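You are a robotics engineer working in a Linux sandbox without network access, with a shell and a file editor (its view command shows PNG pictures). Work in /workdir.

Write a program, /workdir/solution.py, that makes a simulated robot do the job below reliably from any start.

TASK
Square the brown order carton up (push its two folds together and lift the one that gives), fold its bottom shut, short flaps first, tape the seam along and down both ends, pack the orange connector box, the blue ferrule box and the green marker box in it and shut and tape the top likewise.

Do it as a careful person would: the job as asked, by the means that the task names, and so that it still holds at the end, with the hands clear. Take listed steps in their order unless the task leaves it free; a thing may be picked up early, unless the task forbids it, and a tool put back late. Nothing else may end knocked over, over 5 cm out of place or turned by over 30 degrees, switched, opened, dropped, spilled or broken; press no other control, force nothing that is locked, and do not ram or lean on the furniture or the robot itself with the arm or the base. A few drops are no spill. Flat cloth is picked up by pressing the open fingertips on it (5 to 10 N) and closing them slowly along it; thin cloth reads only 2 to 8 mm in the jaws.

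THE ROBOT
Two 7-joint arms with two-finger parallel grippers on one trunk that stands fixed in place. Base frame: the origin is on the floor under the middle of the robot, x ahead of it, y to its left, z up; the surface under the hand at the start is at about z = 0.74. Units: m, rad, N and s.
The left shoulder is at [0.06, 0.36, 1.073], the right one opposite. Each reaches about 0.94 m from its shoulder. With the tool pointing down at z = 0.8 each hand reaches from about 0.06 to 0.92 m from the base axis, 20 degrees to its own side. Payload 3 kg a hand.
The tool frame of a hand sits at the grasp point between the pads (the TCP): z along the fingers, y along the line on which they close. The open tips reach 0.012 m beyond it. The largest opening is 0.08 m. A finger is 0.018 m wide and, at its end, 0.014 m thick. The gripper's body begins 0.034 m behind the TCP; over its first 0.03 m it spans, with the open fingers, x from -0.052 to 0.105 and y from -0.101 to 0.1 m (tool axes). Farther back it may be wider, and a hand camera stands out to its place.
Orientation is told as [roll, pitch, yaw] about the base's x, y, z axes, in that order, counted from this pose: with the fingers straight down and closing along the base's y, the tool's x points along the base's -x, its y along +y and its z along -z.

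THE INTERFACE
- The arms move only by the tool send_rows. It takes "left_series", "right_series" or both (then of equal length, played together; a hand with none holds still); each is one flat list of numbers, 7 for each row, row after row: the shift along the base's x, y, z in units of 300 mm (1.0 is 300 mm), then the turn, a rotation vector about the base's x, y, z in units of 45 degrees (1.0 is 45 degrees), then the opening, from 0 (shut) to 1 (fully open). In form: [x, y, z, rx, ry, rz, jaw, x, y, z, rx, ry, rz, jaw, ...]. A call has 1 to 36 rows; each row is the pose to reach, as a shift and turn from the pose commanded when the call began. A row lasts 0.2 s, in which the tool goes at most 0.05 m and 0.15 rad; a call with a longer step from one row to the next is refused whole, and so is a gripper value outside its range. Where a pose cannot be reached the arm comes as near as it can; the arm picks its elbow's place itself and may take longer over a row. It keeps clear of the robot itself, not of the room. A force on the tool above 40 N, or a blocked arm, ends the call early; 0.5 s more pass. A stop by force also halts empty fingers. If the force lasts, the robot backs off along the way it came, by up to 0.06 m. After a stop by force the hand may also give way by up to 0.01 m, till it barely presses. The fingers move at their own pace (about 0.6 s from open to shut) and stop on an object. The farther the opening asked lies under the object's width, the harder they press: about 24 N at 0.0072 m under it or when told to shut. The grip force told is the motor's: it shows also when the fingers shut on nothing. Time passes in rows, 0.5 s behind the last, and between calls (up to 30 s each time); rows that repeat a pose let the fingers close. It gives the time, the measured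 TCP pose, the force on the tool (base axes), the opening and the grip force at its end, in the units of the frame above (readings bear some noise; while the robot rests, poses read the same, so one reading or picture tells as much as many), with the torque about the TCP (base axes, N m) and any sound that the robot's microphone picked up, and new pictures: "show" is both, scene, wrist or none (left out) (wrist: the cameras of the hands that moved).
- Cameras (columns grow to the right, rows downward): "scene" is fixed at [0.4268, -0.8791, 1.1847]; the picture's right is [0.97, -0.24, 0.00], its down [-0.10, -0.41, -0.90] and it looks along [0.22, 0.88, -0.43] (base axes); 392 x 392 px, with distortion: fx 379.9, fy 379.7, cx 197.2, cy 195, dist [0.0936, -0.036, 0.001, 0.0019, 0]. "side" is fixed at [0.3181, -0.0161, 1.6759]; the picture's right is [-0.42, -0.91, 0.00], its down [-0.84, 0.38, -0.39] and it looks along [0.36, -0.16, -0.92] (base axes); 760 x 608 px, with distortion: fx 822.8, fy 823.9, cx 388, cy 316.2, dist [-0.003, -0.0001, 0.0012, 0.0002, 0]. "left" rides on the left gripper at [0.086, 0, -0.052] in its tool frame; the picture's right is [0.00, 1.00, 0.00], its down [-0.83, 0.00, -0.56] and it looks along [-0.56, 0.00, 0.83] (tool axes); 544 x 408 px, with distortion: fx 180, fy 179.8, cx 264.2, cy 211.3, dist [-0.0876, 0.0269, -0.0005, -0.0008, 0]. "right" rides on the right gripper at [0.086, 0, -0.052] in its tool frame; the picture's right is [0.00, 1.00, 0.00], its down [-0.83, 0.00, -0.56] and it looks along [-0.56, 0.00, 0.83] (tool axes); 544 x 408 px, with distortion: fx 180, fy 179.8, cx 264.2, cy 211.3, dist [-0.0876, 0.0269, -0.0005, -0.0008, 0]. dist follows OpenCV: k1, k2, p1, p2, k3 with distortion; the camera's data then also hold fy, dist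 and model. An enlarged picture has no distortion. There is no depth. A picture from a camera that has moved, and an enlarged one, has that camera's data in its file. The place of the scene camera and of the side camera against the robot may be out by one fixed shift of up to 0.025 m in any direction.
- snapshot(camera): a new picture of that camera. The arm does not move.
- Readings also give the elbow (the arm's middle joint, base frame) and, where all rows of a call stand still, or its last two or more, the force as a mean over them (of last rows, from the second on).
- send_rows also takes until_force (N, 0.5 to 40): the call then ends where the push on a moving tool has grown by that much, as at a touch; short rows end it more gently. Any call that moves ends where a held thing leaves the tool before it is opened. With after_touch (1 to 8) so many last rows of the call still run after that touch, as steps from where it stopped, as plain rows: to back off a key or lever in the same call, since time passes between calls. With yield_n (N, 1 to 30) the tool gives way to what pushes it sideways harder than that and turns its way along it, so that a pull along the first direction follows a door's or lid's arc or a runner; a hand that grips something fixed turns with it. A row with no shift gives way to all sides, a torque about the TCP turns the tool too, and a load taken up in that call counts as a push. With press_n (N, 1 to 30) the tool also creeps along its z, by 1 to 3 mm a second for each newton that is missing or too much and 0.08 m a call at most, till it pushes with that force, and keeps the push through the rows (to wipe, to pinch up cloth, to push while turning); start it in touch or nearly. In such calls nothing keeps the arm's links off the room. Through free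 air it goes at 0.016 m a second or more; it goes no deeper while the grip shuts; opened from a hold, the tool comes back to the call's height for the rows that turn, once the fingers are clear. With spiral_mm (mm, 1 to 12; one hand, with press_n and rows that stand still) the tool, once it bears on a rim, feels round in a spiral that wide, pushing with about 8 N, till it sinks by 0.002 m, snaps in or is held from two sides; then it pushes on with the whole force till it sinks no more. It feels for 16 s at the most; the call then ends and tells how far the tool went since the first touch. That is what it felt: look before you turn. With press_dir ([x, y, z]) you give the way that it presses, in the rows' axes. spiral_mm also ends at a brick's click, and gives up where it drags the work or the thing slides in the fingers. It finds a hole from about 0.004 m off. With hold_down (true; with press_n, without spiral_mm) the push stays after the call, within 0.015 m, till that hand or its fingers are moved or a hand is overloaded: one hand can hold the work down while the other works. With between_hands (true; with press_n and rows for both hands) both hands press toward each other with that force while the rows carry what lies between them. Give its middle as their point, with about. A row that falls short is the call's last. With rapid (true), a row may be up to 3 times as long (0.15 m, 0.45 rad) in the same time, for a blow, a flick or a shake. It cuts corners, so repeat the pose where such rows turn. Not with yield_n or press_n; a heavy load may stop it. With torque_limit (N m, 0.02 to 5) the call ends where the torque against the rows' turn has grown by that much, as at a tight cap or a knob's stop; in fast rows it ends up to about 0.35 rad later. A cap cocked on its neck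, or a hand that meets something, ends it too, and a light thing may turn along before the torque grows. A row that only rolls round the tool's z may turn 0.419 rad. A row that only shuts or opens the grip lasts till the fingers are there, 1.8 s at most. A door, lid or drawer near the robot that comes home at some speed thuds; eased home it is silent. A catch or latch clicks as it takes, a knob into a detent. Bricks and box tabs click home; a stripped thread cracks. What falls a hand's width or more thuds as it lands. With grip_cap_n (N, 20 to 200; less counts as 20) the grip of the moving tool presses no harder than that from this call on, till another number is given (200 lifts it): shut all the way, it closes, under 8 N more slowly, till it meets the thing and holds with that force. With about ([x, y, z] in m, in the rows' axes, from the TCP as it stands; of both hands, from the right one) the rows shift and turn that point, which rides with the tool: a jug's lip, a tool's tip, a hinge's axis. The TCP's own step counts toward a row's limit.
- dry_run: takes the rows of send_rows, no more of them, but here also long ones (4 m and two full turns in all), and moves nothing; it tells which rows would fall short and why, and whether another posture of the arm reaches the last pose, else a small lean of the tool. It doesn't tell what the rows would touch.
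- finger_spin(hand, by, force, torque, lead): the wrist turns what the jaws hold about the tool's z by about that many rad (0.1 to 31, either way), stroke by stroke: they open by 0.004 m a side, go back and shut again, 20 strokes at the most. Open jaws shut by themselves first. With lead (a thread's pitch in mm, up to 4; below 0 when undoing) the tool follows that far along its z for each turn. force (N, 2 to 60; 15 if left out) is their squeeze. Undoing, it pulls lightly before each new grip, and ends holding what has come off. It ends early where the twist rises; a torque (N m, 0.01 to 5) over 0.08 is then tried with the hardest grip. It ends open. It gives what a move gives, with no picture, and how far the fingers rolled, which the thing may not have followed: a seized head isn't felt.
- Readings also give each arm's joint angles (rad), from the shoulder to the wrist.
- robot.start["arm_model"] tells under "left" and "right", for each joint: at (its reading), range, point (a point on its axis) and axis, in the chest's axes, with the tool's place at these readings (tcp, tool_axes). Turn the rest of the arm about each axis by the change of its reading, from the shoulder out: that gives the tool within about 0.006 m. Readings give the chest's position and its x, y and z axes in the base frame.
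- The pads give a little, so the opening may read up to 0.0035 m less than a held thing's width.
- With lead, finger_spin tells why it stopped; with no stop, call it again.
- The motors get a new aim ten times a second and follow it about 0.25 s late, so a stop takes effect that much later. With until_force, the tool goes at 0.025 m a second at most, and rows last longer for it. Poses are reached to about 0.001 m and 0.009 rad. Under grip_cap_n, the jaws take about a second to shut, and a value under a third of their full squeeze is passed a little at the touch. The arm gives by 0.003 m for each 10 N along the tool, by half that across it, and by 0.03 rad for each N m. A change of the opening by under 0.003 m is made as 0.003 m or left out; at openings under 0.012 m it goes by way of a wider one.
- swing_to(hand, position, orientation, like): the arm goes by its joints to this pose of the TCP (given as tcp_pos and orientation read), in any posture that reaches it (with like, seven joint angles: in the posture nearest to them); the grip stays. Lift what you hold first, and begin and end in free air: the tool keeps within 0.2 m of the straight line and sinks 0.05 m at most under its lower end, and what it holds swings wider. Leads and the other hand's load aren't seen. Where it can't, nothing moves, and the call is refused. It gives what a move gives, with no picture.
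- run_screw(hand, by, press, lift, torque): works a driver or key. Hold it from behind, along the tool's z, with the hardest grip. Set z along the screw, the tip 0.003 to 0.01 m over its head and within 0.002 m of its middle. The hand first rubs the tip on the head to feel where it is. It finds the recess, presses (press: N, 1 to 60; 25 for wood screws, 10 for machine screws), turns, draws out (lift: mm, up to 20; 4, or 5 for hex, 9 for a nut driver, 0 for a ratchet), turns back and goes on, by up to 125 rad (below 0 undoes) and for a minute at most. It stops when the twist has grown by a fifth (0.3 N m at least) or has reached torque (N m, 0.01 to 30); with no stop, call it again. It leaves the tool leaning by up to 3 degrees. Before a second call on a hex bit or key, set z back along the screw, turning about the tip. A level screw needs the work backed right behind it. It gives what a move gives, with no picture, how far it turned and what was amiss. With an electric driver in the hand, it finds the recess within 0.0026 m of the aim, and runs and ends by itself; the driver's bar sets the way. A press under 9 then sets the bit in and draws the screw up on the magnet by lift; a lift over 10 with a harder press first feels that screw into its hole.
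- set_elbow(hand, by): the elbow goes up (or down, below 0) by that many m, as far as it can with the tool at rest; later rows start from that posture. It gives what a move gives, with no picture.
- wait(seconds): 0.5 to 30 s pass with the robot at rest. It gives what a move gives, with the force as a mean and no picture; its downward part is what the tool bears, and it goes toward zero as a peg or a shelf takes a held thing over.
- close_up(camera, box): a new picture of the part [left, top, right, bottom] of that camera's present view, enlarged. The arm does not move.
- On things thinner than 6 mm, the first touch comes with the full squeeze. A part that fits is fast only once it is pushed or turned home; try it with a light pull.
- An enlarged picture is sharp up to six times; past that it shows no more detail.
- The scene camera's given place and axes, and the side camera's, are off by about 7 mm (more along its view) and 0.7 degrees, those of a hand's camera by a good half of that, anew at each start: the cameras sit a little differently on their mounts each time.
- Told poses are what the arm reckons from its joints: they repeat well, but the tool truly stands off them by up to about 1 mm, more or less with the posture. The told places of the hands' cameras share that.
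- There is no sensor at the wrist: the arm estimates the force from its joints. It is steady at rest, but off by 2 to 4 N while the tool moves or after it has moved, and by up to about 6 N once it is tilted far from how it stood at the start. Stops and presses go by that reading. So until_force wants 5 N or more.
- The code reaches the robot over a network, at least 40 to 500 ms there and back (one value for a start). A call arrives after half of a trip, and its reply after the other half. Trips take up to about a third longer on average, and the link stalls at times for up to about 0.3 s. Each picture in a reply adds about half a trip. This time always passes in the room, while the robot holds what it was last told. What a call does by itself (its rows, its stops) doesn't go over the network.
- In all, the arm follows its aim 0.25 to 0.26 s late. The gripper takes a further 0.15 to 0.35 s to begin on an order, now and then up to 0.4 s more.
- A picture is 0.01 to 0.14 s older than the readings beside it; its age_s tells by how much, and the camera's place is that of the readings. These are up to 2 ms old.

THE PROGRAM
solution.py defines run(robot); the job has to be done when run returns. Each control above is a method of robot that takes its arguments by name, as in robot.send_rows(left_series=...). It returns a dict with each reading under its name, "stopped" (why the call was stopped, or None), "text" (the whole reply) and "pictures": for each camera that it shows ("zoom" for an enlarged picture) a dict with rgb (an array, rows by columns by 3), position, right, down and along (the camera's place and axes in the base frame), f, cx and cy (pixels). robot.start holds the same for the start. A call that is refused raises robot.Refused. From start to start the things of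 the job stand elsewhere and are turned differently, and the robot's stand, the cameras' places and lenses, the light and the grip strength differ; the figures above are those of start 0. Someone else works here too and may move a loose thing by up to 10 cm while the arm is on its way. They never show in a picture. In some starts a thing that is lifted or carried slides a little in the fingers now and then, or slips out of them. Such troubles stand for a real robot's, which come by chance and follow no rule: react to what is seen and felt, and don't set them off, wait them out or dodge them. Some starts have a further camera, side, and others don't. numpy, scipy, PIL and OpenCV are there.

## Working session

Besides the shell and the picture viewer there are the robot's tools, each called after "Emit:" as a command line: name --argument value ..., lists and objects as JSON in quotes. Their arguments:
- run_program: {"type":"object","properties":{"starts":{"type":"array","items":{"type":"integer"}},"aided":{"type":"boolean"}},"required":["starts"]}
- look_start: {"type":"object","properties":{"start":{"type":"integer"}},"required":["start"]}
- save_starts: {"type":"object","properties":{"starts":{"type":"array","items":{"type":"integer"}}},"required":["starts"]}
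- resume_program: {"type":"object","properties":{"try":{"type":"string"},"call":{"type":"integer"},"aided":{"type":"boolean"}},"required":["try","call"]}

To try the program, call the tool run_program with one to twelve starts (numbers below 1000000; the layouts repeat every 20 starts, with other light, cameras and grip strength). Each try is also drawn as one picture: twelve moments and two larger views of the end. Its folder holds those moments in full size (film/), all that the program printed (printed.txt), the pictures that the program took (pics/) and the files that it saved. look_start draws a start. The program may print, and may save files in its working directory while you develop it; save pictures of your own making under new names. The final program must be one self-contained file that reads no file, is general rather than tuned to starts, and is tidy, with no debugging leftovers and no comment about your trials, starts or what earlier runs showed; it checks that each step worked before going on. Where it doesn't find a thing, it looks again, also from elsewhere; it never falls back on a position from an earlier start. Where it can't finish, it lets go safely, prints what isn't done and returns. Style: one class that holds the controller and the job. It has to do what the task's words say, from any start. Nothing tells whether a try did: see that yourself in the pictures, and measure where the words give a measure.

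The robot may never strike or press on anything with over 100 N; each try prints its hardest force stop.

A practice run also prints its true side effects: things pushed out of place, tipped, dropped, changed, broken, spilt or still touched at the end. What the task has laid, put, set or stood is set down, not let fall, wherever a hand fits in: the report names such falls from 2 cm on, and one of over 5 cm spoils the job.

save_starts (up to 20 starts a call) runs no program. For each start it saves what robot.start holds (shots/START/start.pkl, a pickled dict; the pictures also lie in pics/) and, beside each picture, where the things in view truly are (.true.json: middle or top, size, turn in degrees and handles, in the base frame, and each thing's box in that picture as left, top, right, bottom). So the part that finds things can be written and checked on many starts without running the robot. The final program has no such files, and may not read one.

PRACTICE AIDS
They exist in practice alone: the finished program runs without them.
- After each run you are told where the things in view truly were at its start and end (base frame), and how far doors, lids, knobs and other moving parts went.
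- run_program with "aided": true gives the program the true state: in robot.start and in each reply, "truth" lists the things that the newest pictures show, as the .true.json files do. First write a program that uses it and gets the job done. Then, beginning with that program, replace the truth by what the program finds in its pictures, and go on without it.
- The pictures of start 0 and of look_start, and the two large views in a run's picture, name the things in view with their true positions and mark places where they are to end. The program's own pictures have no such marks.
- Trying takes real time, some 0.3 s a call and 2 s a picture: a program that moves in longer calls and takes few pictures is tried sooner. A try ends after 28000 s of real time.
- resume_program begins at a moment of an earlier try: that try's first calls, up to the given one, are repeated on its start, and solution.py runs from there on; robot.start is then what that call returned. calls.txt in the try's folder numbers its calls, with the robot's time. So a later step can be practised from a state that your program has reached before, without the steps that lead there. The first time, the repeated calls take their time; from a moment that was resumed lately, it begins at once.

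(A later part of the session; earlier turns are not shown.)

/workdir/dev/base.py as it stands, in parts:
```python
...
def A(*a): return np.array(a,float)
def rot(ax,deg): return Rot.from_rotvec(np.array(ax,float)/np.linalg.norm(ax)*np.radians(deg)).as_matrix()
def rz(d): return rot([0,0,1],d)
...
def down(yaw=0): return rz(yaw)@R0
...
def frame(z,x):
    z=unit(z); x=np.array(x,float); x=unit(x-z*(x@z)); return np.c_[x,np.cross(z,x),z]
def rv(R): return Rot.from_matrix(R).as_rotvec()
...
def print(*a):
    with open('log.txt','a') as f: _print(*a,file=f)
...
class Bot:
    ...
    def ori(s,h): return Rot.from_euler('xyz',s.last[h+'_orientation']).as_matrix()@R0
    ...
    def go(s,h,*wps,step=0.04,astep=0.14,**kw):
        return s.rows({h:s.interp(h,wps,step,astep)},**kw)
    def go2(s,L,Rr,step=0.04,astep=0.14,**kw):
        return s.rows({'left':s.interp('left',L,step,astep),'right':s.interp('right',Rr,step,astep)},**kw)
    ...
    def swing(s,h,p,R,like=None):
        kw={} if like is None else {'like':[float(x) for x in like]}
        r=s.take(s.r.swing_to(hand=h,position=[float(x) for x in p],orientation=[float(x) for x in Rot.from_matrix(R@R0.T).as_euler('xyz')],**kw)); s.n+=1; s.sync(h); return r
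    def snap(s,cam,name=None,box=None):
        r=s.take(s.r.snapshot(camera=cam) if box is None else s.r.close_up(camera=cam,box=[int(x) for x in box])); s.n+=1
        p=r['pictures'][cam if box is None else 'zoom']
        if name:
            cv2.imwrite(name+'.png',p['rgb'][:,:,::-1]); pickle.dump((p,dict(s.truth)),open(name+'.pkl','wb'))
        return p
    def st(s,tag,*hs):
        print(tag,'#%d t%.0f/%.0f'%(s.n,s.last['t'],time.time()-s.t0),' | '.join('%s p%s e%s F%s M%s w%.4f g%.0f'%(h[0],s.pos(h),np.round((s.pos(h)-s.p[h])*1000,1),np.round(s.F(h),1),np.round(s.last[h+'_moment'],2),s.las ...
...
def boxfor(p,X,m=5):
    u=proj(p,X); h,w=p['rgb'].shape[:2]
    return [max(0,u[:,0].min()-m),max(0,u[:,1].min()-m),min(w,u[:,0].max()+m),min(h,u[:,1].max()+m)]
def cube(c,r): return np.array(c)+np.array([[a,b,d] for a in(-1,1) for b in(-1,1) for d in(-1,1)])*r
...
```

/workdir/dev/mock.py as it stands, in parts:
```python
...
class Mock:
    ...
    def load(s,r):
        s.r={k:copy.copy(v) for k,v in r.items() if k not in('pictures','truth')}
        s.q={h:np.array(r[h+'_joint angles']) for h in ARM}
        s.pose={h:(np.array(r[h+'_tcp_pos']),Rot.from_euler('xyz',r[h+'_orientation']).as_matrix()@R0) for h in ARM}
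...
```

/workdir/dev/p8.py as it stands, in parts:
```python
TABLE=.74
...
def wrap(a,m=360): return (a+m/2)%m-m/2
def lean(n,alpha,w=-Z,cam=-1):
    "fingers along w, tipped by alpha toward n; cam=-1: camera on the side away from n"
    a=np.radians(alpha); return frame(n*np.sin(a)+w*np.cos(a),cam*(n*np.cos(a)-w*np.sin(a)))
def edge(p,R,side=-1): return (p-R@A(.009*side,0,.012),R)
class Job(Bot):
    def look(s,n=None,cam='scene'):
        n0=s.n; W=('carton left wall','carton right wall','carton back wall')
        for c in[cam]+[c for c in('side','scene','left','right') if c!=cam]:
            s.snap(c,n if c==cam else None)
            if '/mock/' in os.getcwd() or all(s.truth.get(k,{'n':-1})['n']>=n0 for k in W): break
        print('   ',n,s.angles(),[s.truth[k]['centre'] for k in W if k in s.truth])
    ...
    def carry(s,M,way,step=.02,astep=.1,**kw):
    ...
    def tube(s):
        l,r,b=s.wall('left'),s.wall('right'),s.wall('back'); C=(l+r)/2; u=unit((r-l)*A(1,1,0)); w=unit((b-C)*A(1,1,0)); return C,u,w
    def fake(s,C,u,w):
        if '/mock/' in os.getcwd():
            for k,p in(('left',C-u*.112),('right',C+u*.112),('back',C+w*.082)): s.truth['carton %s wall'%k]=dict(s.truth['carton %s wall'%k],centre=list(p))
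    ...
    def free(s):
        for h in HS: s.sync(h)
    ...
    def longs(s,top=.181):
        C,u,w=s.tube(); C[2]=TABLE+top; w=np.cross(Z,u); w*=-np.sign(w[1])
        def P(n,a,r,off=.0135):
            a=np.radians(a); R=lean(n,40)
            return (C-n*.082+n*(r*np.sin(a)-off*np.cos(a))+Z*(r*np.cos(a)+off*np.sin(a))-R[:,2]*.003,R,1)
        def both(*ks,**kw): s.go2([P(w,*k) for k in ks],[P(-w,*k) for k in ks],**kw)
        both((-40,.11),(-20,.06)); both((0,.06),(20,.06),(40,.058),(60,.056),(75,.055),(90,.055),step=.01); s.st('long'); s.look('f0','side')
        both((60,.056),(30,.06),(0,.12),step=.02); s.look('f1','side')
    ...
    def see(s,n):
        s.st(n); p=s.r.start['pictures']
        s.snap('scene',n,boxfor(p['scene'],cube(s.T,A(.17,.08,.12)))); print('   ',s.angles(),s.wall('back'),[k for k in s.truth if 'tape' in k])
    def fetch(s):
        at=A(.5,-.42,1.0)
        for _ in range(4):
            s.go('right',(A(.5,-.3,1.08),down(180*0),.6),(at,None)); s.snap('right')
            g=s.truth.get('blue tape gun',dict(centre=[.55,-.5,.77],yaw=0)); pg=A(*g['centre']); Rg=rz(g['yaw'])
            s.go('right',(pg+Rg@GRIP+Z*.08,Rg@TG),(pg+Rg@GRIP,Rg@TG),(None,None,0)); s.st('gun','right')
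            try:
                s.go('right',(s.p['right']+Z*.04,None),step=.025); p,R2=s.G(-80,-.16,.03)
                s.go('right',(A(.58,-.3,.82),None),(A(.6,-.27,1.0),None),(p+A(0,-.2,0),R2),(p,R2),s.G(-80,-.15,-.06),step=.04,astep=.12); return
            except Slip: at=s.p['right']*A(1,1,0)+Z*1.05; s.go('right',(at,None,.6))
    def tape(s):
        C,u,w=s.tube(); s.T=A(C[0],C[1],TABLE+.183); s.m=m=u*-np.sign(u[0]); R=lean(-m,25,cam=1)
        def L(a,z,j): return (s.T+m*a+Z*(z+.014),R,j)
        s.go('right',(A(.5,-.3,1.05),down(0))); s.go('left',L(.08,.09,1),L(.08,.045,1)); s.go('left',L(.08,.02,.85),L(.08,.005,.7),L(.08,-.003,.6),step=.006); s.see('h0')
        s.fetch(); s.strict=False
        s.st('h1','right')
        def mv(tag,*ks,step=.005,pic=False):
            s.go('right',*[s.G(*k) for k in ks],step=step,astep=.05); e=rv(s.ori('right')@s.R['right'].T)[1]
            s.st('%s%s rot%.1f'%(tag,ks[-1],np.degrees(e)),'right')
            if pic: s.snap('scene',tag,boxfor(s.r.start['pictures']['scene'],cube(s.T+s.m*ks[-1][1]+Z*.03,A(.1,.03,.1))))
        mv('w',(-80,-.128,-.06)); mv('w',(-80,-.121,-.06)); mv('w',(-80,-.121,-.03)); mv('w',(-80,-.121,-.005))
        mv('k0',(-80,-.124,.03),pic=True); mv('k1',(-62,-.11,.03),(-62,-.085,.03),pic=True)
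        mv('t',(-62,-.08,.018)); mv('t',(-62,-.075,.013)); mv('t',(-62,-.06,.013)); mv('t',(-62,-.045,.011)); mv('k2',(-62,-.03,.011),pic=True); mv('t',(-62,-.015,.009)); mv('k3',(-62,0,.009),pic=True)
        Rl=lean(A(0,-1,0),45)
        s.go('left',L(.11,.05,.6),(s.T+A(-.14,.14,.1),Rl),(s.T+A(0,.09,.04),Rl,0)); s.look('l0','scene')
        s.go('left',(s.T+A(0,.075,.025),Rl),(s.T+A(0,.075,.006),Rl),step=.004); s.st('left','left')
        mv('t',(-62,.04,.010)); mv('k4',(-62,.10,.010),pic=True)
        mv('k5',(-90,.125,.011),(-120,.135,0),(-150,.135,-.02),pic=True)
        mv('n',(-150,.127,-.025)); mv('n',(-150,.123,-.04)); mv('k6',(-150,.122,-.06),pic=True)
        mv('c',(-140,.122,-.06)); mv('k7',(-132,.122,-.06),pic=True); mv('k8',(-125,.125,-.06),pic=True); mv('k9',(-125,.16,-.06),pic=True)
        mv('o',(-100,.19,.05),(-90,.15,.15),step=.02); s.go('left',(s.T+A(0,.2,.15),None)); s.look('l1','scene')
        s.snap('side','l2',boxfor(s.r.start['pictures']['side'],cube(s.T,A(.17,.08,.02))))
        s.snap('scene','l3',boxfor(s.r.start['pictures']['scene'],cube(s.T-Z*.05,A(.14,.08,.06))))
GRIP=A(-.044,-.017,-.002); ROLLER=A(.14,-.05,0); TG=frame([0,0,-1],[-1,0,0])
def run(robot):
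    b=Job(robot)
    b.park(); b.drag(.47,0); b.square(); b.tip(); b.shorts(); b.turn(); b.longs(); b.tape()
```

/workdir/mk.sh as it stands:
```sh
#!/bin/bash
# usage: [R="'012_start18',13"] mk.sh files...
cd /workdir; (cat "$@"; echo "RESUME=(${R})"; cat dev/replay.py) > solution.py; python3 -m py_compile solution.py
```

View /workdir/v.png

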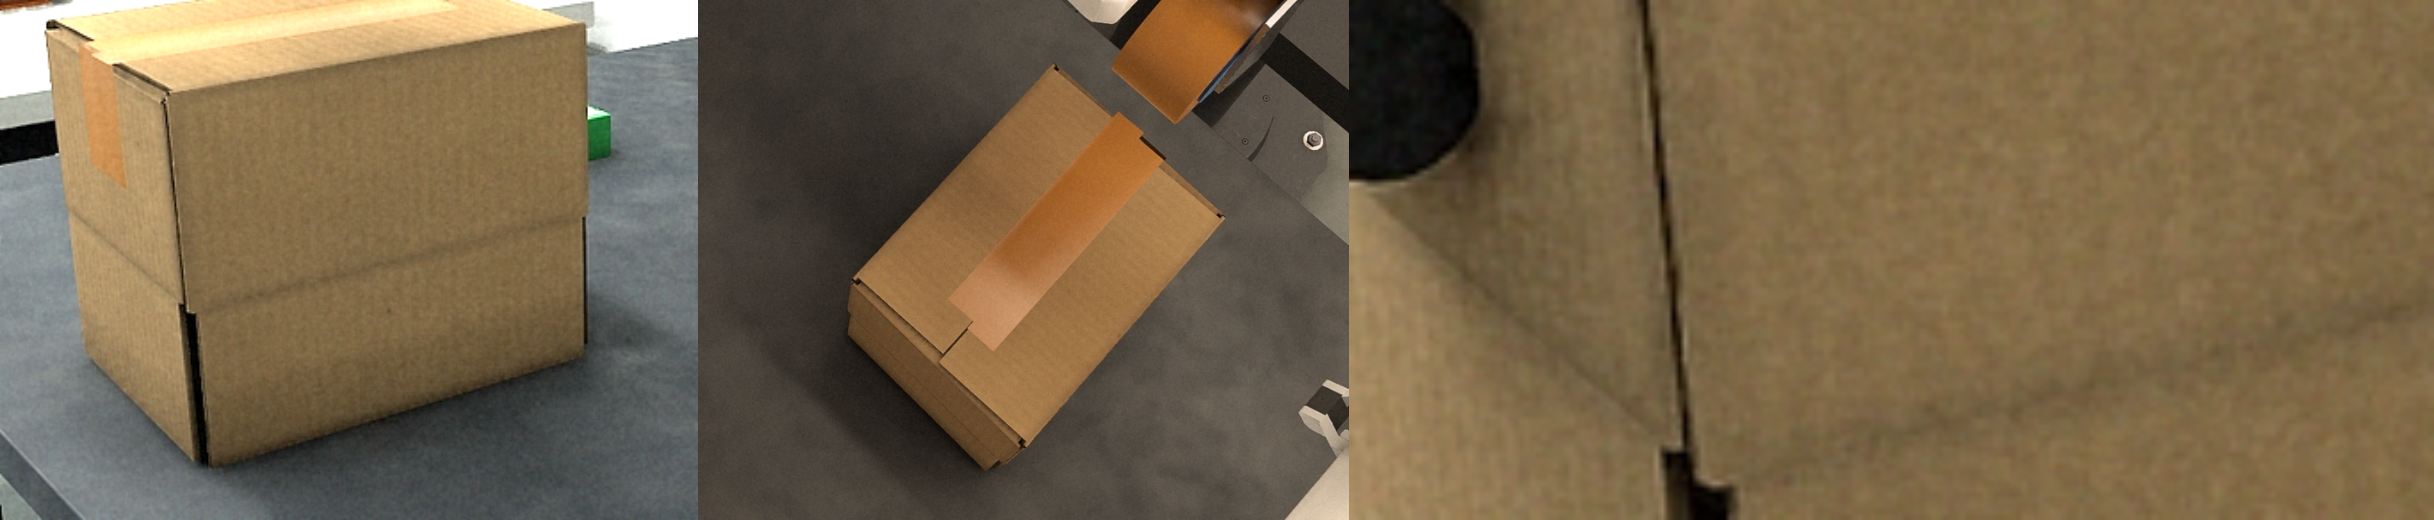

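```bash
cd /workdir && python3 - <<'E'
s=open('dev/p8.py').read()
i=s.index("    def tape(s"); j=s.index("GRIP=A(")
new='''    def hold(s,top):
        C,u,w=s.tube(); s.T=A(C[0],C[1],TABLE+top); s.m=m=u*-np.sign(u[0]); R=lean(-m,25,cam=1)
        def L(a,z,j): return (s.T+m*a+Z*(z+.014),R,j)
        s.L=L
        s.go('right',(A(.5,-.3,1.05),down(0))); s.go('left',L(.08,.09,1),L(.08,.045,1)); s.go('left',L(.08,.02,.85),L(.08,.005,.7),L(.08,-.003,.6),step=.006); s.see('h0')
    def heard(s,w): return any(w in l for l in s.last['text'].split('\\n') if l.startswith('heard'))
    def tape(s,tag):
        L=s.L; s.fetch()
        def mv(*ks,step=.005,astep=.08,log=True):
            s.go('right',*[s.G(*k) for k in ks],step=step,astep=astep); e=rv(s.ori('right')@s.R['right'].T)[1]
            if log: s.st('%s rot%.1f'%(ks[-1],np.degrees(e)),'right')
        mv((-75,-.13,-.06),step=.01,log=False)
        for deep in(-.119,-.115,-.109,-.102):
            mv((-75,deep,-.06),step=.003); mv((-75,-.120,-.055),(-75,-.120,-.035))
            if s.heard('rip') or '/mock/' in os.getcwd(): break
            mv((-75,-.13,-.04),(-75,-.13,-.06),step=.01,log=False)
        mv((-75,-.121,-.012),(-75,-.126,0),(-74,-.122,.011),(-72,-.112,.015),(-70,-.104,.0105)); mv((-70,-.07,.0105),step=.008); mv((-70,-.01,.0105),step=.008)
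        Rl=lean(A(0,-1,0),45)
        s.go('left',L(.09,.05,.6),(s.T+A(-.08,.14,.1),Rl),(s.T+A(0,.09,.04),Rl,0))
        s.go('left',(s.T+A(0,.075,.022),Rl),(s.T+A(0,.075,.009),Rl),step=.005); s.st('left','left')
        mv((-70,.105,.0105),step=.008); mv((-80,.116,.014),(-110,.125,.011),(-140,.129,0),(-155,.127,-.008),astep=.12)
        mv((-155,.122,-.016),(-155,.122,-.06)); mv((-140,.122,-.06),(-130,.123,-.06),astep=.05); print('cut',s.heard('snap'))
        mv((-130,.15,-.06),step=.01,log=False); mv((-100,.17,.04),step=.03,astep=.12,log=False); s.go('left',(s.T+A(0,.12,.06),None),(A(.5,.3,1.1),down(-45),1))
        pg,Rg=s.gun
        s.go('right',(A(.4,-.22,1.08),None),(A(.5,-.35,.95),Rg@TG),(pg+Rg@GRIP+Z*.04,None),astep=.12); s.go('right',(pg+Rg@GRIP+Z*.002,None),step=.01); s.st('back','right')
        s.go('right',(None,None,.6),(s.p['right']+Z*.1,None),(A(.5,-.3,1.1),down(0),1)); s.look(tag+'0','side'); s.look(tag+'1'); print(s.truth['blue tape gun'])
    def grasp(s,M,u,half,roll,al=77):
        w=rot(u,roll)@-Z
        return [edge(M-n*half,lean(n,al,w,1),1)+(1,) for n in(u,-u)]
    def over(s):
        C,u,_=s.tube(); u=u*np.sign(u[0]); n=np.cross(u,Z)
        def both(*ks,**kw): ps=[s.grasp(k[0],n,*k[1:]) for k in ks]; s.go2([p[0] for p in ps],[p[1] for p in ps],**kw)
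        M=A(C[0],C[1],TABLE+.125)
        s.go2([(M-n*.2+Z*.16,down(0))],[(M+n*.2+Z*.16,down(0))])
        both((M+Z*.05,.16,50,60),(M,.13,45),(M,.105,45)); both((M,.081,45),step=.005); s.st('squeeze')
        D=Z*(.1145-.125)
        s.carry(M,[(Z*.03,rot(n,0)),(Z*.06,rot(n,-30)),(Z*.05,rot(n,-60)),(D+Z*.02,rot(n,-90)),(D+Z*.004,rot(n,-90))],between_hands=True,press_n=12); s.st('turned'); G=M+D
        both((G,.080,-45),(G,.1,-45),step=.004); s.free(); s.look('m0')
        M=G-u*.012+Z*.015
        both((G+Z*.02,.11,-45),(M+Z*.02,.11,90),(M,.10,90)); both((M,.081,90),step=.005); s.st('squeeze')
        G=A(.5,.07,TABLE+.184-.125+.012)+u*.015; D=G-M
        s.carry(M,[(Z*.03,rot(n,0)),(Z*.05,rot(n,-30)),(D/2+Z*.06,rot(n,-60)),(D+Z*.02,rot(n,-90)),(D+Z*.004,rot(n,-90))],between_hands=True,press_n=12); s.st('turned')
        both((G,.080,0),(G,.1,0),step=.004); s.free(); both((G,.13,0),(G+Z*.16,.2,0,50)); s.look('m1'); s.fake(A(.5,.07,.79),u,n)
    def reset(s):
        s.go2([(A(.47,.3,1.1),None)],[(A(.47,-.25,1.1),None)])
        s.swing('left',A(.5,.27,1.1),down(-90),like=[0,0,0,2.3,0,.9,-1.4]); s.swing('right',A(.5,-.15,1.1),down(90),like=[0,0,0,2.3,0,.9,1.4])
    def axes(s,z):
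        C,u,_=s.tube(); u=u*np.sign(u[0]); C[2]=TABLE+z; return C,u,np.cross(Z,u)
    def splay(s):
        C,u,v=s.axes(.104)
        def P(n,a,r,off=.0125,half=.082,dz=0):
            a=np.radians(a); R=lean(n,15)
            return (C+Z*dz-n*half+n*(r*np.sin(a)+off*np.cos(a))+Z*(r*np.cos(a)-off*np.sin(a)),R,1)
        def both(*ks,**kw): s.go2([P(-v,*k) for k in ks],[P(v,*k) for k in ks],**kw)
        both((0,.125,.028),(0,.066,.028)); both((0,.066),(-20,.065),(-45,.06),(-70,.058),(-92,.058),step=.01); s.st('splay'); both((-60,.06),(-30,.08),(0,.14),step=.02); s.look('n0','side')
        def both(*ks,**kw): s.go2([P(-u,*k,half=.112,dz=-.004) for k in ks],[P(u,*k,half=.112,dz=-.004) for k in ks],**kw)
        s.go2([(C+u*.1+v*.15+Z*.16,P(-u,0,0)[1]@rot(Z,30),1)],[(C-u*.1-v*.15+Z*.16,P(u,0,0)[1],1)])
        both((0,.13,.028),(0,.066,.028)); both((0,.066,.0125),(-20,.065,.0125),(-45,.06,.0125),(-70,.058,.0125),(-92,.058,.0125),step=.01); s.st('splay'); both((-60,.06,.0125),(-30,.08,.0125),(0,.14,.0125),step=.02)
        s.go2([(A(.62,.25,1.02),down(-135)),(A(.65,.3,1.),down(-90))],[(A(.45,-.3,1.05),down(0))]); s.look('n1','side')
    def pack(s):
        for name,gam,ut,zt in(('green marker box',30,.06,.049),('blue ferrule box',-25,-.05,.053),('orange connector box',0,.003,.054)):
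            C,u,v=s.axes(0)
            for _ in range(3):
                t=s.truth[name]; p=A(*t['centre'][:2],TABLE+t['size'][2]-.002)
                s.go('left',(p+Z*.1,down(-90),1)); s.snap('left'); t=s.truth[name]; p=A(*t['centre'][:2],p[2]); d=rz(wrap(t['yaw']-90,180)+90)@A(1,0,0); R=lean(d,17,cam=1)
                s.go('left',(p+Z*.05,R,.85),(p,None),(None,None,0)); s.st(name,'left')
                R=rot(v,-gam)@lean(v,17,cam=1); q=C+u*ut+v*.005+Z*zt
                try:
                    s.go('left',(p+Z*.05,None),(A(p[0],p[1]-.03,TABLE+.22),None),(q*A(1,1,0)+Z*(TABLE+.22),R),(q+Z*.04,None))
                    s.go('left',(q+Z*.02,None),step=.008); s.st('-20','left'); s.go('left',(q,None),step=.005); s.st('put','left'); s.snap('scene','p'+name[0],boxfor(s.r.start['pictures']['scene'],cube(C+Z*.12,A(.2,.1,.12)))); break
                except Slip: s.go('left',(s.p['left']*A(1,1,0)+Z*1.05,None,1)); s.snap('left')
            s.go('left',(None,None,s.last['left_grip_width']/.08+.13)); s.go('left',(q-R[:,2]*.02,None),(q+Z*.18,None),(A(.62,.25,1.),down(-90),1),step=.03); s.look('q'+name[0],'side'); print(s.truth[name]['centre'],s.truth[name]['yaw'])
    def close(s):
        C,u,v=s.axes(.100)
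        def P(n,a,r,beta=12,off=.010):
            a=np.radians(a); b=np.radians(beta); z=n*np.sin(b)-Z*np.cos(b); R=frame(z,v*-(n@u)); y=R[:,1]*np.sign(R[:,1]@n)
            tip=C-n*.112+n*(r*np.sin(a)-off*np.cos(a))+Z*(r*np.cos(a)+off*np.sin(a))
            return (tip-y*.047-z*.004,R,1)
        def both(*ks,**kw): s.go2([P(-u,*k) for k in ks],[P(u,*k) for k in ks],**kw)
        both((-40,.15),(-62,.10)); both((-55,.075),(-40,.066),(-20,.062),(0,.06),(30,.058),(60,.05),(90,.045),(110,.043),(125,.042),step=.008); s.st('125'); s.look('r0','side')
        both((100,.04),(70,.045),(30,.05),(0,.12),step=.015); s.look('r1','side')
        C=C+Z*.004; R=frame(-Z,v)
        def Q(n,a,r,off=.0135):
            a=np.radians(a); R=lean(n,40)
            return (C-n*.082+n*(r*np.sin(a)-off*np.cos(a))+Z*(r*np.cos(a)+off*np.sin(a))-R[:,2]*.003,R,1)
        up=[(-72,.062),(-45,.06),(-20,.06),(0,.06),(20,.06),(40,.058),(60,.056)]
        s.go2([(C+v*.045+Z*.12,R,1),(C+v*.045+Z*.06,R,1)],[(C-v*.2-u*.1+Z*.14,None),Q(v,-50,.15),Q(v,-75,.11)])
        s.go('left',(C+v*.045+Z*.008,R),step=.008); s.st('both'); s.look('r2','side')
        s.go('right',*[Q(v,*k) for k in up],Q(v,72,.055),step=.008); s.st('A'); s.look('r3','side')
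        s.go('left',(C+v*.06+Z*.09,None),Q(-v,-50,.15),Q(-v,-75,.11)); s.look('r4','side')
        s.go('left',*[Q(-v,*k) for k in up],Q(-v,72,.055),step=.008); s.go2([Q(-v,90,.055)],[Q(v,90,.055)],step=.008); s.st('B'); s.look('r5','side')
        s.go2([Q(-v,*k) for k in((60,.056),(30,.06),(0,.12))],[Q(v,*k) for k in((60,.056),(30,.06),(0,.12))],step=.02); s.look('r6','side')
'''
s=s[:i]+new+s[j:]
s=s.replace("s.st('gun','right')","s.st('gun','right'); s.gun=getattr(s,'gun',(pg,Rg))").replace("p,R2=s.G(-80,-.16,.03)","p,R2=s.G(-75,-.16,.03)").replace("s.G(-80,-.15,-.06),step=.04","s.G(-75,-.15,-.06),step=.04")
s=s.replace("b.longs(); b.tape()","b.longs(); b.hold(.183); b.tape('k'); b.over(); b.reset(); b.splay(); b.pack(); b.close()")
open('dev/p9.py','w').write(s)
E
R="'035_start32',60" ./mk.sh dev/base.py dev/p9.py && python3 dev/mock.py 32 | tail -25
```

```text
MOCK call 109 arms gap 0.010 ('fore', 'wrist')
MOCK call 145 arms gap 0.008 ('fore', 'wrist')
MOCK call 147 arms gap 0.008 ('fore', 'wrist')
mock 32: calls 160, t 372 
```

Emit:
resume_program --try "035_start32" --call 60 --aided true

```text
start 32: the program ran to its end; ended at 246 s after 48 calls; force stops 0; side effects: oc carton left is still touched; picture: runs/036_start32/film.png
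truly, at the start (base frame, m): brown order carton middle [0.53, -0.122, 0.742], turned -87.0 degrees; orange connector box middle [0.429, 0.093, 0.76], turned -53.0 degrees; brown order carton inside top [0.485, -0.124, 0.823], turned -87.0 degrees; blue ferrule box middle [0.574, 0.065, 0.758], turned -179.0 degrees; green marker box middle [0.735, 0.05, 0.756], turned -55.0 degrees; brown order carton back wall middle [0.537, -0.282, 0.751], turned to 178.0 degrees (shut 90.0, open 0.0); brown order carton right wall middle [0.538, -0.312, 0.745], turned to 2.0 degrees (shut 90.0, open 0.0); blue tape gun middle [0.562, -0.501, 0.769], turned 18.0 degrees; brown order carton right top flap middle [0.625, -0.308, 0.745], turned to -0.0 degrees (shut 90.0, open 0.0); brown order carton back top flap middle [0.628, -0.278, 0.751], turned to 0.0 degrees (shut 90.0, open 0.0); brown order carton right bottom flap middle [0.451, -0.316, 0.745], turned to -0.0 degrees (shut 90.0, open 0.0); brown order carton back bottom flap middle [0.446, -0.286, 0.751], turned to 0.0 degrees (shut 90.0, open 0.0); brown order carton left top flap middle [0.616, -0.088, 0.748], turned to 0.0 degrees (shut 90.0, open 0.0); brown order carton left wall middle [0.528, -0.092, 0.748], turned to 2.0 degrees (shut 90.0, open 0.0); brown order carton front top flap middle [0.621, -0.118, 0.742], turned to 0.0 degrees (shut 90.0, open 0.0); brown order carton front bottom flap middle [0.439, -0.126, 0.742], turned to 0.0 degrees (shut 90.0, open 0.0)
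truly, at the end (base frame, m): brown order carton middle [0.228, 0.002, 0.834], turned 3.0 degrees; orange connector box middle [0.718, 0.32, 0.76], turned -90.0 degrees; brown order carton inside top [0.195, 0.084, 0.864], turned 3.0 degrees; blue ferrule box middle [0.631, 0.32, 0.758], turned 90.0 degrees; green marker box middle [0.8, 0.32, 0.756], turned -90.0 degrees; brown order carton back bottom flap middle [0.194, 0.125, 0.872], turned to 89.5 degrees (shut 90.0, open 0.0); brown order carton right bottom flap middle [0.248, 0.088, 0.917], turned to 89.7 degrees (shut 90.0, open 0.0); brown order carton back wall middle [0.228, 0.166, 0.834], turned to 92.4 degrees (shut 90.0, open 0.0); brown order carton front bottom flap middle [0.192, 0.042, 0.87], turned to 89.5 degrees (shut 90.0, open 0.0); brown order carton right wall middle [0.309, 0.088, 0.91], turned to 87.6 degrees (shut 90.0, open 0.0); brown order carton front top flap middle [0.29, 0.002, 0.767], turned to 0.5 degrees (shut 90.0, open 0.0); brown order carton back top flap middle [0.29, 0.165, 0.767], turned to 0.8 degrees (shut 90.0, open 0.0); brown order carton right top flap middle [0.368, 0.088, 0.845], turned to 1.5 degrees (shut 90.0, open 0.0); brown order carton left bottom flap middle [0.144, 0.079, 0.82], turned to 89.7 degrees (shut 90.0, open 0.0); brown order carton left wall middle [0.146, 0.079, 0.758], turned to 87.6 degrees (shut 90.0, open 0.0); brown order carton left top flap middle [0.206, 0.079, 0.694], turned to -0.0 degrees (shut 90.0, open 0.0)
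truly, parts that move: brown order carton back wall turns from 90 (shut) to 0 (open) degrees: 178 at the start, 50.6 to 178 on the way, 92.4 at the end; brown order carton right wall turns from 90 (shut) to 0 (open) degrees: 2 at the start, 2 to 129.4 on the way, 87.6 at the end; brown order carton right top flap turns from 90 (shut) to 0 (open) degrees: -0 at the start, -0 to 10.3 on the way, 1.5 at the end; brown order carton back top flap turns from 90 (shut) to 0 (open) degrees: 0 at the start, -1 to 1 on the way, 0.8 at the end; brown order carton right bottom flap turns from 90 (shut) to 0 (open) degrees: -0 at the start, -0 to 165.4 on the way, 89.7 at the end; brown order carton back bottom flap turns from 90 (shut) to 0 (open) degrees: 0 at the start, -0.6 to 90.3 on the way, 89.5 at the end; brown order carton left top flap turns from 90 (shut) to 0 (open) degrees: 0 at the start, 0 to 0 on the way, -0 at the end; brown order carton left wall turns from 90 (shut) to 0 (open) degrees: 2 at the start, 2 to 129.4 on the way, 87.6 at the end
```

```bash
cd /workdir; cat > lgs <<'E'
#!/bin/bash
d=$(ls -d /workdir/runs/$(ls /workdir/runs | tail -1 | cut -d_ -f1)_start${S:-*})
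for x in $d; do echo $x; awk '/======== live/{n=0;delete a} {a[n++]=$0} END{for(i=0;i<n;i++)print a[i]}' $x/log.txt | sed 's/e\[0. 0. 0.\]//g; s/w0.0[78].. g.//g; s/kw=[0-9]*//; s/rw=[0-9]*//; s/[a-z]*=-\?0 //g; s/  */ /g; s/\[ /[/g; s/ \]/]/g; s/ t[0-9]*\/[0-9]*//' | sed "${M:-s/ M\[[^]]*\]//g}" | cut -c1-${1:-200} | tail -${2:-200}; done
E
./lgs
```

```text
/workdir/runs/036_start32
======== live from here 60
h0 #60 l p[0.4172 0.0695 0.9382] e[-0.3 -1.4 4.2] F[-0.8 1.8 10.4] w0.0470 g0 | r p[0.5001 -0.2998 1.0503] e[0.1 0.2 0.3] F[0.6 0.2 -0.2] 
 kbf=90 ktf=1 fbf=90 ftf=1 lbf=90 lw=88 rbf=90 [0.502 0.153 0.871] ['blue tape gun']
gun #64 r p[0.5257 -0.5308 0.7668] e[0.3 -0. -0.2] F[-0.6 1.1 0.2] w0.0219 g26 
(-75, -0.119, -0.06) rot-1.3 #69 r p[0.6978 0.0706 1.0333] e[1.8 -1. 1.1] F[5.8 1.9 -4.8] w0.0221 g25 
(-75, -0.12, -0.035) rot-0.9 #70 r p[0.6983 0.0712 1.0577] e[1.3 -0.4 0.5] F[3. 2.4 -7.7] w0.0221 g25 
(-75, -0.115, -0.06) rot-1.2 #72 r p[0.6935 0.0706 1.0329] e[1.5 -1. 0.7] F[5.6 2.2 -4.9] w0.0227 g25 
(-75, -0.12, -0.035) rot-0.1 #73 r p[0.6976 0.0717 1.0572] e[0.6 0.1 0.] F[2.4 4. -6.7] w0.0227 g25 
(-75, -0.109, -0.06) rot-1.2 #75 r p[0.6879 0.0705 1.0325] e[1.9 -1.2 0.3] F[5.7 1.3 -6.] w0.0232 g26 
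(-75, -0.12, -0.035) rot-0.1 #76 r p[0.6976 0.0716 1.0569] e[0.6 -0. -0.3] F[0.9 1.6 -6.2] w0.0227 g25 
(-75, -0.102, -0.06) rot-1.4 #78 r p[0.6811 0.0712 1.0328] e[2.1 -0.5 0.6] F[6.2 1.9 -5.8] w0.0240 g25 
(-75, -0.12, -0.035) rot-0.1 #79 r p[0.6974 0.0719 1.0572] e[0.4 0.3 0.] F[1.8 1.6 -6.2] w0.0227 g25 
(-70, -0.104, 0.0105) rot-1.4 #81 r p[0.6995 0.0701 1.1041] e[4.1 -1.5 9.] F[10.9 1.3 5.6] w0.0232 g25 ['heard: rip']
(-70, -0.07, 0.0105) rot-1.6 #82 r p[0.664 0.0706 1.0965] e[2.6 -1.2 1.4] F[8.4 1.8 -6.3] w0.0278 g25 ['heard: rip']
(-70, -0.01, 0.0105) rot-3.0 #83 r p[0.6056 0.0708 1.0968] e[4.2 -1.2 1.7] F[12.4 2.7 -5.] w0.0362 g25 ['heard: rip']
left #85 l p[0.4976 0.1447 0.9321] e[0.1 -0.8 0.1] F[-0.2 -0.1 -1.] w0.0000 g20 
(-70, 0.105, 0.0105) rot0.2 #86 r p[0.4865 0.0731 1.0948] e[0. 0.6 -0.3] F[1.5 1.8 -5.8] w0.0219 g25 
(-155, 0.127, -0.008) rot0.3 #88 r p[0.2176 0.0741 1.0229] e[-0.1 0.3 0.2] F[1.3 1.9 -5.4] w0.0219 g25 
(-155, 0.122, -0.06) rot-1.3 #89 r p[0.2253 0.0767 0.9809] e[2.6 3. 10.2] F[-0.7 3.6 25.1] w0.0235 g25 
(-130, 0.123, -0.06) rot0.0 #90 r p[0.2822 0.0736 1.0248] e[0.7 0.1 -0.4] F[-0.9 2.5 -6.5] w0.0219 g25 
cut False
back #95 r p[0.5258 -0.5305 0.7691] e[0.4 0.3 0.1] F[-0.1 0.1 1.1] w0.0219 g25 
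 k0 kbf=90 ktf=1 fbf=90 lbf=90 lw=88 rbf=90 rtf=2 [[0.146, 0.08, 0.757], [0.31, 0.089, 0.91], [0.228, 0.166, 0.834]]
 k1 kbf=90 ktf=1 fbf=90 lbf=90 lw=88 rbf=90 rtf=2 [[0.146, 0.08, 0.757], [0.31, 0.089, 0.91], [0.228, 0.166, 0.834]]
{'name': 'blue tape gun', 'centre': [0.586, -0.493, 0.769], 'size': [0.307, 0.125, 0.058], 'yaw': 18.0, 'tilt': 0, 'foot_top_z': [0.74, 0.798], 'handles': [[0.503, -0.538, 0.769]], 'n': 103}
 REACH ['left hand out of reach, approached as far as the arm can: row 8 (row 8: joint 2, 4 at its end (1 is at the shoulder); short by 0.01 m and 0.017 rad)']
 REACH ['left hand out of reach, approached as far as the arm can: row 1 (row 1: joint 2, 4 at its end (1 is at the shoulder); short by 0.01 m and 0.122 rad)']
 REACH ['left hand out of reach, approached as far as the arm can: row 1 (row 1: joint 2, 4 at its end (1 is at the shoulder); short by 0.004 m and 0.035 rad)']
Traceback for p in ps],**kw)
 ~~~~~^^^^^^^^^^^^^^^^^^^^^^^^^^^^^^^^^^^^^^^^^^^^
 File "solution.py", line 75, in go2
 return s.rows({'left':s.interp('left',L,step,astep),'right':s.interp('right',Rr,step,astep)},**kw)
 ~~~~~~^^^^^^^^^^^^^^^^^^^^^^^^^^^^^^^^^^^^^^^^^^^^^^^^^^^^^^^^^^^^^^^^^^^^^^^^^^^^^^^^^^^^^
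 File "solution.py", line 58, in rows
 r=s.take(s.r.send_rows(**a,**kw)); s.n+=1
 ~~~~~~~~~~~~~^^^^^^^^^^
 File "solution.py", line 356, in call
 if isinstance(r,tuple): raise s.Refused(r[1])
 ^^^^^^^^^^^^^^^^^^^^^
Refused: row 1 steps farther than a row can; nothing moved
```

```bash
cd /workdir && M='s/x/x/' ./lgs 150 | sed -n 5,17p; python3 - <<'E'
import pickle
for i in range(65,82):
    n,r=pickle.load(open('runs/036_start32/rep/%d.pkl'%i,'rb'))
    if n=='send_rows': print(i,r['right_contact_force'],r['right_moment'],r['right_grip_width'],'L',r['left_contact_force'])
E
```

```text
gun #64 r p[0.5257 -0.5308 0.7668] e[0.3 -0. -0.2] F[-0.6 1.1 0.2] M[-0.09 0.06 0.28] w0.0219 g26 
(-75, -0.119, -0.06) rot-1.3 #69 r p[0.6978 0.0706 1.0333] e[1.8 -1. 1.1] F[5.8 1.9 -4.8] M[0.26 -0.84 0.25] w0.0221 g25 
(-75, -0.12, -0.035) rot-0.9 #70 r p[0.6983 0.0712 1.0577] e[1.3 -0.4 0.5] F[3. 2.4 -7.7] M[0.5 -0.73 -0.04] w0.0221 g25 
(-75, -0.115, -0.06) rot-1.2 #72 r p[0.6935 0.0706 1.0329] e[1.5 -1. 0.7] F[5.6 2.2 -4.9] M[0.35 -0.81 0.16] w0.0227 g25 
(-75, -0.12, -0.035) rot-0.1 #73 r p[0.6976 0.0717 1.0572] e[0.6 0.1 0.] F[2.4 4. -6.7] M[0.39 -0.18 0.33] w0.0227 g25 
(-75, -0.109, -0.06) rot-1.2 #75 r p[0.6879 0.0705 1.0325] e[1.9 -1.2 0.3] F[5.7 1.3 -6.] M[0.42 -0.88 0.15] w0.0232 g26 
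(-75, -0.12, -0.035) rot-0.1 #76 r p[0.6976 0.0716 1.0569] e[0.6 -0. -0.3] F[0.9 1.6 -6.2] M[0.46 -0.2 0.13] w0.0227 g25 
(-75, -0.102, -0.06) rot-1.4 #78 r p[0.6811 0.0712 1.0328] e[2.1 -0.5 0.6] F[6.2 1.9 -5.8] M[0.33 -0.8 0.25] w0.0240 g25 
(-75, -0.12, -0.035) rot-0.1 #79 r p[0.6974 0.0719 1.0572] e[0.4 0.3 0.] F[1.8 1.6 -6.2] M[0.47 -0.37 0.15] w0.0227 g25 
(-70, -0.104, 0.0105) rot-1.4 #81 r p[0.6995 0.0701 1.1041] e[4.1 -1.5 9.] F[10.9 1.3 5.6] M[0.63 -0.74 0.14] w0.0232 g25 ['heard: rip']
(-70, -0.07, 0.0105) rot-1.6 #82 r p[0.664 0.0706 1.0965] e[2.6 -1.2 1.4] F[8.4 1.8 -6.3] M[0.5 -1.12 0.34] w0.0278 g25 ['heard: rip']
(-70, -0.01, 0.0105) rot-3.0 #83 r p[0.6056 0.0708 1.0968] e[4.2 -1.2 1.7] F[12.4 2.7 -5.] M[0.35 -1.99 0.29] w0.0362 g25 ['heard: rip']
left #85 l p[0.4976 0.1447 0.9321] e[0.1 -0.8 0.1] F[-0.2 -0.1 -1.] M[0.04 0.14 0.02] w0.0000 g20 
65 [0.2, 1.5, -4.3] [-0.33, 0.25, -0.01] 0.0219 L [4.4, 1.2, 7.7]
66 [0.1, 0.9, -5.5] [0.35, -0.07, 0.16] 0.0219 L [3.5, -0.2, 8.4]
67 [0.0, 2.8, -4.8] [0.36, -0.14, 0.14] 0.0219 L [3.0, 1.1, 9.4]
68 [2.0, 2.6, -5.6] [0.44, -0.06, 0.37] 0.0219 L [4.8, 0.9, 8.0]
69 [5.8, 1.9, -4.8] [0.26, -0.84, 0.25] 0.0221 L [2.5, 1.1, 8.5]
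70 [3.0, 2.4, -7.7] [0.5, -0.73, -0.04] 0.0221 L [2.3, 1.1, 9.0]
71 [0.4, 2.4, -4.9] [0.26, -0.13, 0.17] 0.0219 L [3.3, 1.1, 9.4]
72 [5.6, 2.2, -4.9] [0.35, -0.81, 0.16] 0.0227 L [2.9, 1.0, 9.2]
73 [2.4, 4.0, -6.7] [0.39, -0.18, 0.33] 0.0227 L [4.0, 0.8, 9.1]
74 [0.1, 3.1, -4.9] [0.29, -0.08, 0.29] 0.0219 L [3.3, 1.0, 9.5]
75 [5.7, 1.3, -6.0] [0.42, -0.88, 0.15] 0.0232 L [2.6, 1.1, 10.0]
76 [0.9, 1.6, -6.2] [0.46, -0.2, 0.13] 0.0227 L [3.6, 0.9, 9.6]
77 [0.7, 2.3, -3.8] [0.3, -0.17, 0.24] 0.0219 L [3.9, 0.3, 8.9]
78 [6.2, 1.9, -5.8] [0.33, -0.8, 0.25] 0.024 L [2.1, 0.7, 10.1]
79 [1.8, 1.6, -6.2] [0.47, -0.37, 0.15] 0.0227 L [3.2, 0.5, 9.6]
80 [1.2, 2.0, -4.3] [0.01, -0.12, 0.44] 0.0219 L [3.2, 0.3, 9.7]
81 [10.9, 1.3, 5.6] [0.63, -0.74, 0.14] 0.0232 L [1.9, 1.4, 10.1]
```

```bash
cd /workdir && python3 - <<'E'
import cv2,numpy as np
f=lambda p,g:cv2.resize(np.clip(cv2.imread(p)*g,0,255).astype('uint8'),(500,500),interpolation=cv2.INTER_CUBIC)
a=cv2.imread('runs/031_start12/j1.png'); print(a.shape)
g=lambda p,b:cv2.resize(np.clip(cv2.imread(p)[b[1]:b[3],b[0]:b[2]]*1.7,0,255).astype('uint8'),(500,500),interpolation=cv2.INTER_CUBIC)
cv2.imwrite('v.png',np.hstack([g('runs/031_start12/j1.png',(230,80,392,242)),g('runs/031_start12/j2.png',(230,80,392,242)),g('runs/035_start32/k0.png',(100,60,300,260))]))
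E
```

```text
(392, 392, 3)
```

View /workdir/v.png

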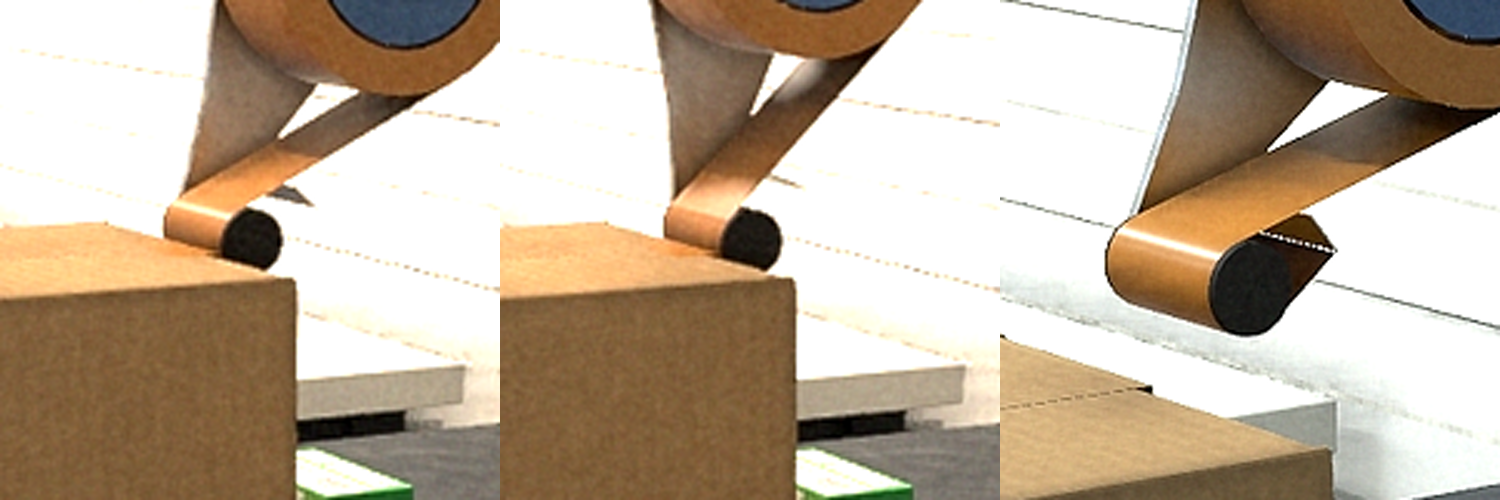

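```bash
cd /workdir && cat dev/kin.py; python3 - <<'E'
import json,glob
for n in range(20):
    th={}
    for f in glob.glob('/workdir/shots/%d/pics/*.true.json'%n):
        for t in json.load(open(f))['things']: th[t['name']]=t
    t=th.get('carton leaflet'); g=th.get('blue tape gun')
    print(n,t and (t['centre'],t['size'],t['yaw'],t.get('tilt')), g and (g['centre'][:2],g['yaw']), th['brown order carton']['centre'][:2],th['brown order carton']['yaw'])
E
```

```text
import numpy as np, pickle, glob, sys
sys.path.insert(0,'/workdir/dev')
from scipy.spatial.transform import Rotation as Rot
exec(open('/workdir/dev/base.py').read().split('_print=print')[0])
S=pickle.load(open('/workdir/shots/18/start.pkl','rb'))
CH=np.array([0,0,1.073])
def rod(a,t):
    K=np.array([[0,-a[2],a[1]],[a[2],0,-a[0]],[-a[1],a[0],0]]); return np.eye(3)+np.sin(t)*K+(1-np.cos(t))*K@K
class Arm:
    def __init__(s,h):
        m=S['arm_model'][h]; s.h=h
        s.q0=np.array(m['at']); s.lim=np.array(m['range']); s.P=np.array(m['point'])+CH; s.ax=np.array([unit(a) for a in m['axis']])
        s.tcp=np.array(m['tcp'])+CH; s.T=np.array(m['tool_axes']).T
    def fk(s,q):
        R=np.eye(3); t=np.zeros(3); P=[];AX=[]
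        for i in range(7):
            p=R@s.P[i]+t; a=R@s.ax[i]; P.append(p); AX.append(a)
            Ri=rod(a,q[i]-s.q0[i]); R=Ri@R; t=Ri@(t-p)+p
        return R@s.tcp+t,R@s.T,np.array(P),np.array(AX)
    def ik(s,p,R,q,it=40,ns=0.):
        q=q.copy()
        for k in range(it):
            pp,RR,P,AX=s.fk(q); e=np.r_[p-pp,rv(R@RR.T)*.3]
            if np.abs(e).max()<2e-4 and k>1: break
            J=np.r_[np.cross(AX,pp-P).T,AX.T*.3]
            w=np.ones(7)
            for _ in range(3):
                Jw=J*w; Ji=Jw.T@np.linalg.inv(Jw@Jw.T+1e-4*np.eye(6)); dq=w*(Ji@e)
                if ns:
                    m=np.minimum(q-s.lim[:,0],s.lim[:,1]-q); g=np.sign(s.lim.mean(1)-q)*np.maximum(0,.5-m)
                    dq+=ns*w*((np.eye(7)-Ji@Jw)@g)
                bad=((q+dq<s.lim[:,0])|(q+dq>s.lim[:,1]))&(w>0)
                if not bad.any(): break
                w[bad]=0
            q=np.clip(q+dq*min(1,.3/max(1e-9,np.abs(dq).max())),s.lim[:,0],s.lim[:,1])
        return q,np.linalg.norm(e)
    def path(s,q,wps,ns=.1):
        out=[];worst=0
        for p1,R1 in wps:
            p,R=s.fk(q)[:2]; d=rv(R1@R.T); n=int(max(np.linalg.norm(p1-p)/.04,np.linalg.norm(d)/.14))+1; worst=0;mm=9
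            for i in range(1,n+1):
                q,e=s.ik(p+(p1-p)*i/n,Rot.from_rotvec(d*i/n).as_matrix()@R,q,ns=ns); worst=max(worst,e); mm=min(mm,s.margin(q))
            out.append((q,worst,mm))
        return out
    def margin(s,q): return np.minimum(q-s.lim[:,0],s.lim[:,1]-q).min()
    def sols(s,p,R,n=30,seed=0):
        rng=np.random.default_rng(seed); out=[]
        for i in range(n):
            q,e=s.ik(p,R,rng.uniform(s.lim[:,0],s.lim[:,1])*.6+.4*s.q0,it=80,ns=.3)
            if e<1e-3: out.append(q)
        return sorted(out,key=lambda q:-s.margin(q))
ARM={h:Arm(h) for h in('left','right')}
if __name__=='__main__':
    prev=None
    for i in range(0,40):
        try: n,r=pickle.load(open('/workdir/runs/016_start18/rep/%d.pkl'%i,'rb'))
        except: break
        if 'left_tcp_pos' not in r: continue
        for h in('left','right'):
            q=np.array(r[h+'_joint angles']); p=np.array(r[h+'_tcp_pos']); R=Rot.from_euler('xyz',r[h+'_orientation']).as_matrix()@R0
            if prev and np.abs(q-prev[h]).max()>.02:
                qq=ARM[h].path(prev[h],[(p,R)])[0][0]
                print(i,h[0],q.round(2),(qq-q).round(2),(ARM[h].fk(q)[0]-p).round(4))
        prev={h:np.array(r[h+'_joint angles']) for h in('left','right')}
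def segd(a,b,c,d):
    u=b-a;v=d-c;w=a-c;A_=u@u+1e-12;B=u@v;C=v@v+1e-12;D=u@w;E=v@w;den=A_*C-B*B
    s=np.clip((B*E-C*D)/den,0,1) if den>1e-12 else 0.; t=np.clip((B*s+E)/C,0,1); s=np.clip((B*t-D)/A_,0,1)
    return np.linalg.norm(w+s*u-t*v)
def caps(h,q):
    p,R,P,AX=ARM[h].fk(q); T=lambda *a:p+R@A(*a)
    return {'fore':(P[3],P[4],.07),'wrist':(P[4],P[6]+R[:,2]*-.107,.07),'fl':(T(0,0,-.21),T(0,0,-.11),.055),'body':(T(0,-.08,-.07),T(0,.08,-.07),.035),'cam':(T(.03,0,-.09),T(.095,0,-.06),.02),'fing':(T(0,-.04,0),T(0,.04,0),.012)}
def gap(ql,qr):
    L,Rr=caps('left',ql),caps('right',qr)
    return min((segd(a[0],a[1],b[0],b[1])-a[2]-b[2],i,j) for i,a in L.items() for j,b in Rr.items())
CAM=A(0.086,0,-0.052); CAMDIR=A(-0.56,0,0.83)
0 None ([0.522, -0.616], 23.0) [0.609, -0.175] -64.0
1 None None [0.449, -0.208] -78.0
2 None ([0.545, -0.531], 33.0) [0.401, -0.098] -76.0
3 ([0.786, -0.177, 0.873], [0.42, 0.193, 0.265], -101.0, 0) ([0.45, -0.421], 5.0) [0.379, -0.024] -72.0
4 None ([0.593, -0.562], 22.0) [0.61, -0.179] -79.0
5 ([0.921, -0.108, 0.873], [0.42, 0.193, 0.265], -92.0, 0) ([0.615, -0.449], 12.0) [0.556, -0.112] -116.0
6 ([0.925, -0.11, 0.873], [0.42, 0.193, 0.265], -93.0, 0) ([0.585, -0.375], 28.0) [0.505, -0.017] -87.0
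7 None ([0.634, -0.523], 1.0) [0.477, -0.124] -57.0
8 None ([0.611, -0.54], 22.0) [0.527, -0.145] -107.0
9 ([0.777, -0.247, 0.873], [0.42, 0.193, 0.265], -83.0, 0) ([0.439, -0.593], 17.0) [0.442, -0.21] -63.0
10 ([0.857, -0.126, 0.873], [0.42, 0.193, 0.265], -85.0, 0) None [0.425, -0.161] 8.0
11 None ([0.612, -0.598], 36.0) [0.415, -0.168] -93.0
12 None ([0.562, -0.501], 18.0) [0.53, -0.122] -87.0
13 ([0.823, -0.071, 0.873], [0.42, 0.193, 0.265], -95.0, 0) ([0.499, -0.414], 7.0) [0.485, -0.055] -119.0
14 None ([0.576, -0.559], -12.0) [0.567, -0.196] -134.0
15 None None [0.52, -0.05] -90.0
16 ([0.799, -0.28, 0.873], [0.42, 0.193, 0.265], -90.0, 0) ([0.424, -0.616], 10.0) [0.484, -0.185] -108.0
17 ([0.723, -0.205, 0.873], [0.42, 0.193, 0.265], -90.0, 0) ([0.454, -0.494], -1.0) [0.394, -0.118] -100.0
18 None None [0.549, -0.192] -91.0Traceback (most recent call last):
  File "<stdin>", line 7, in <module>
KeyError: 'brown order carton'
```

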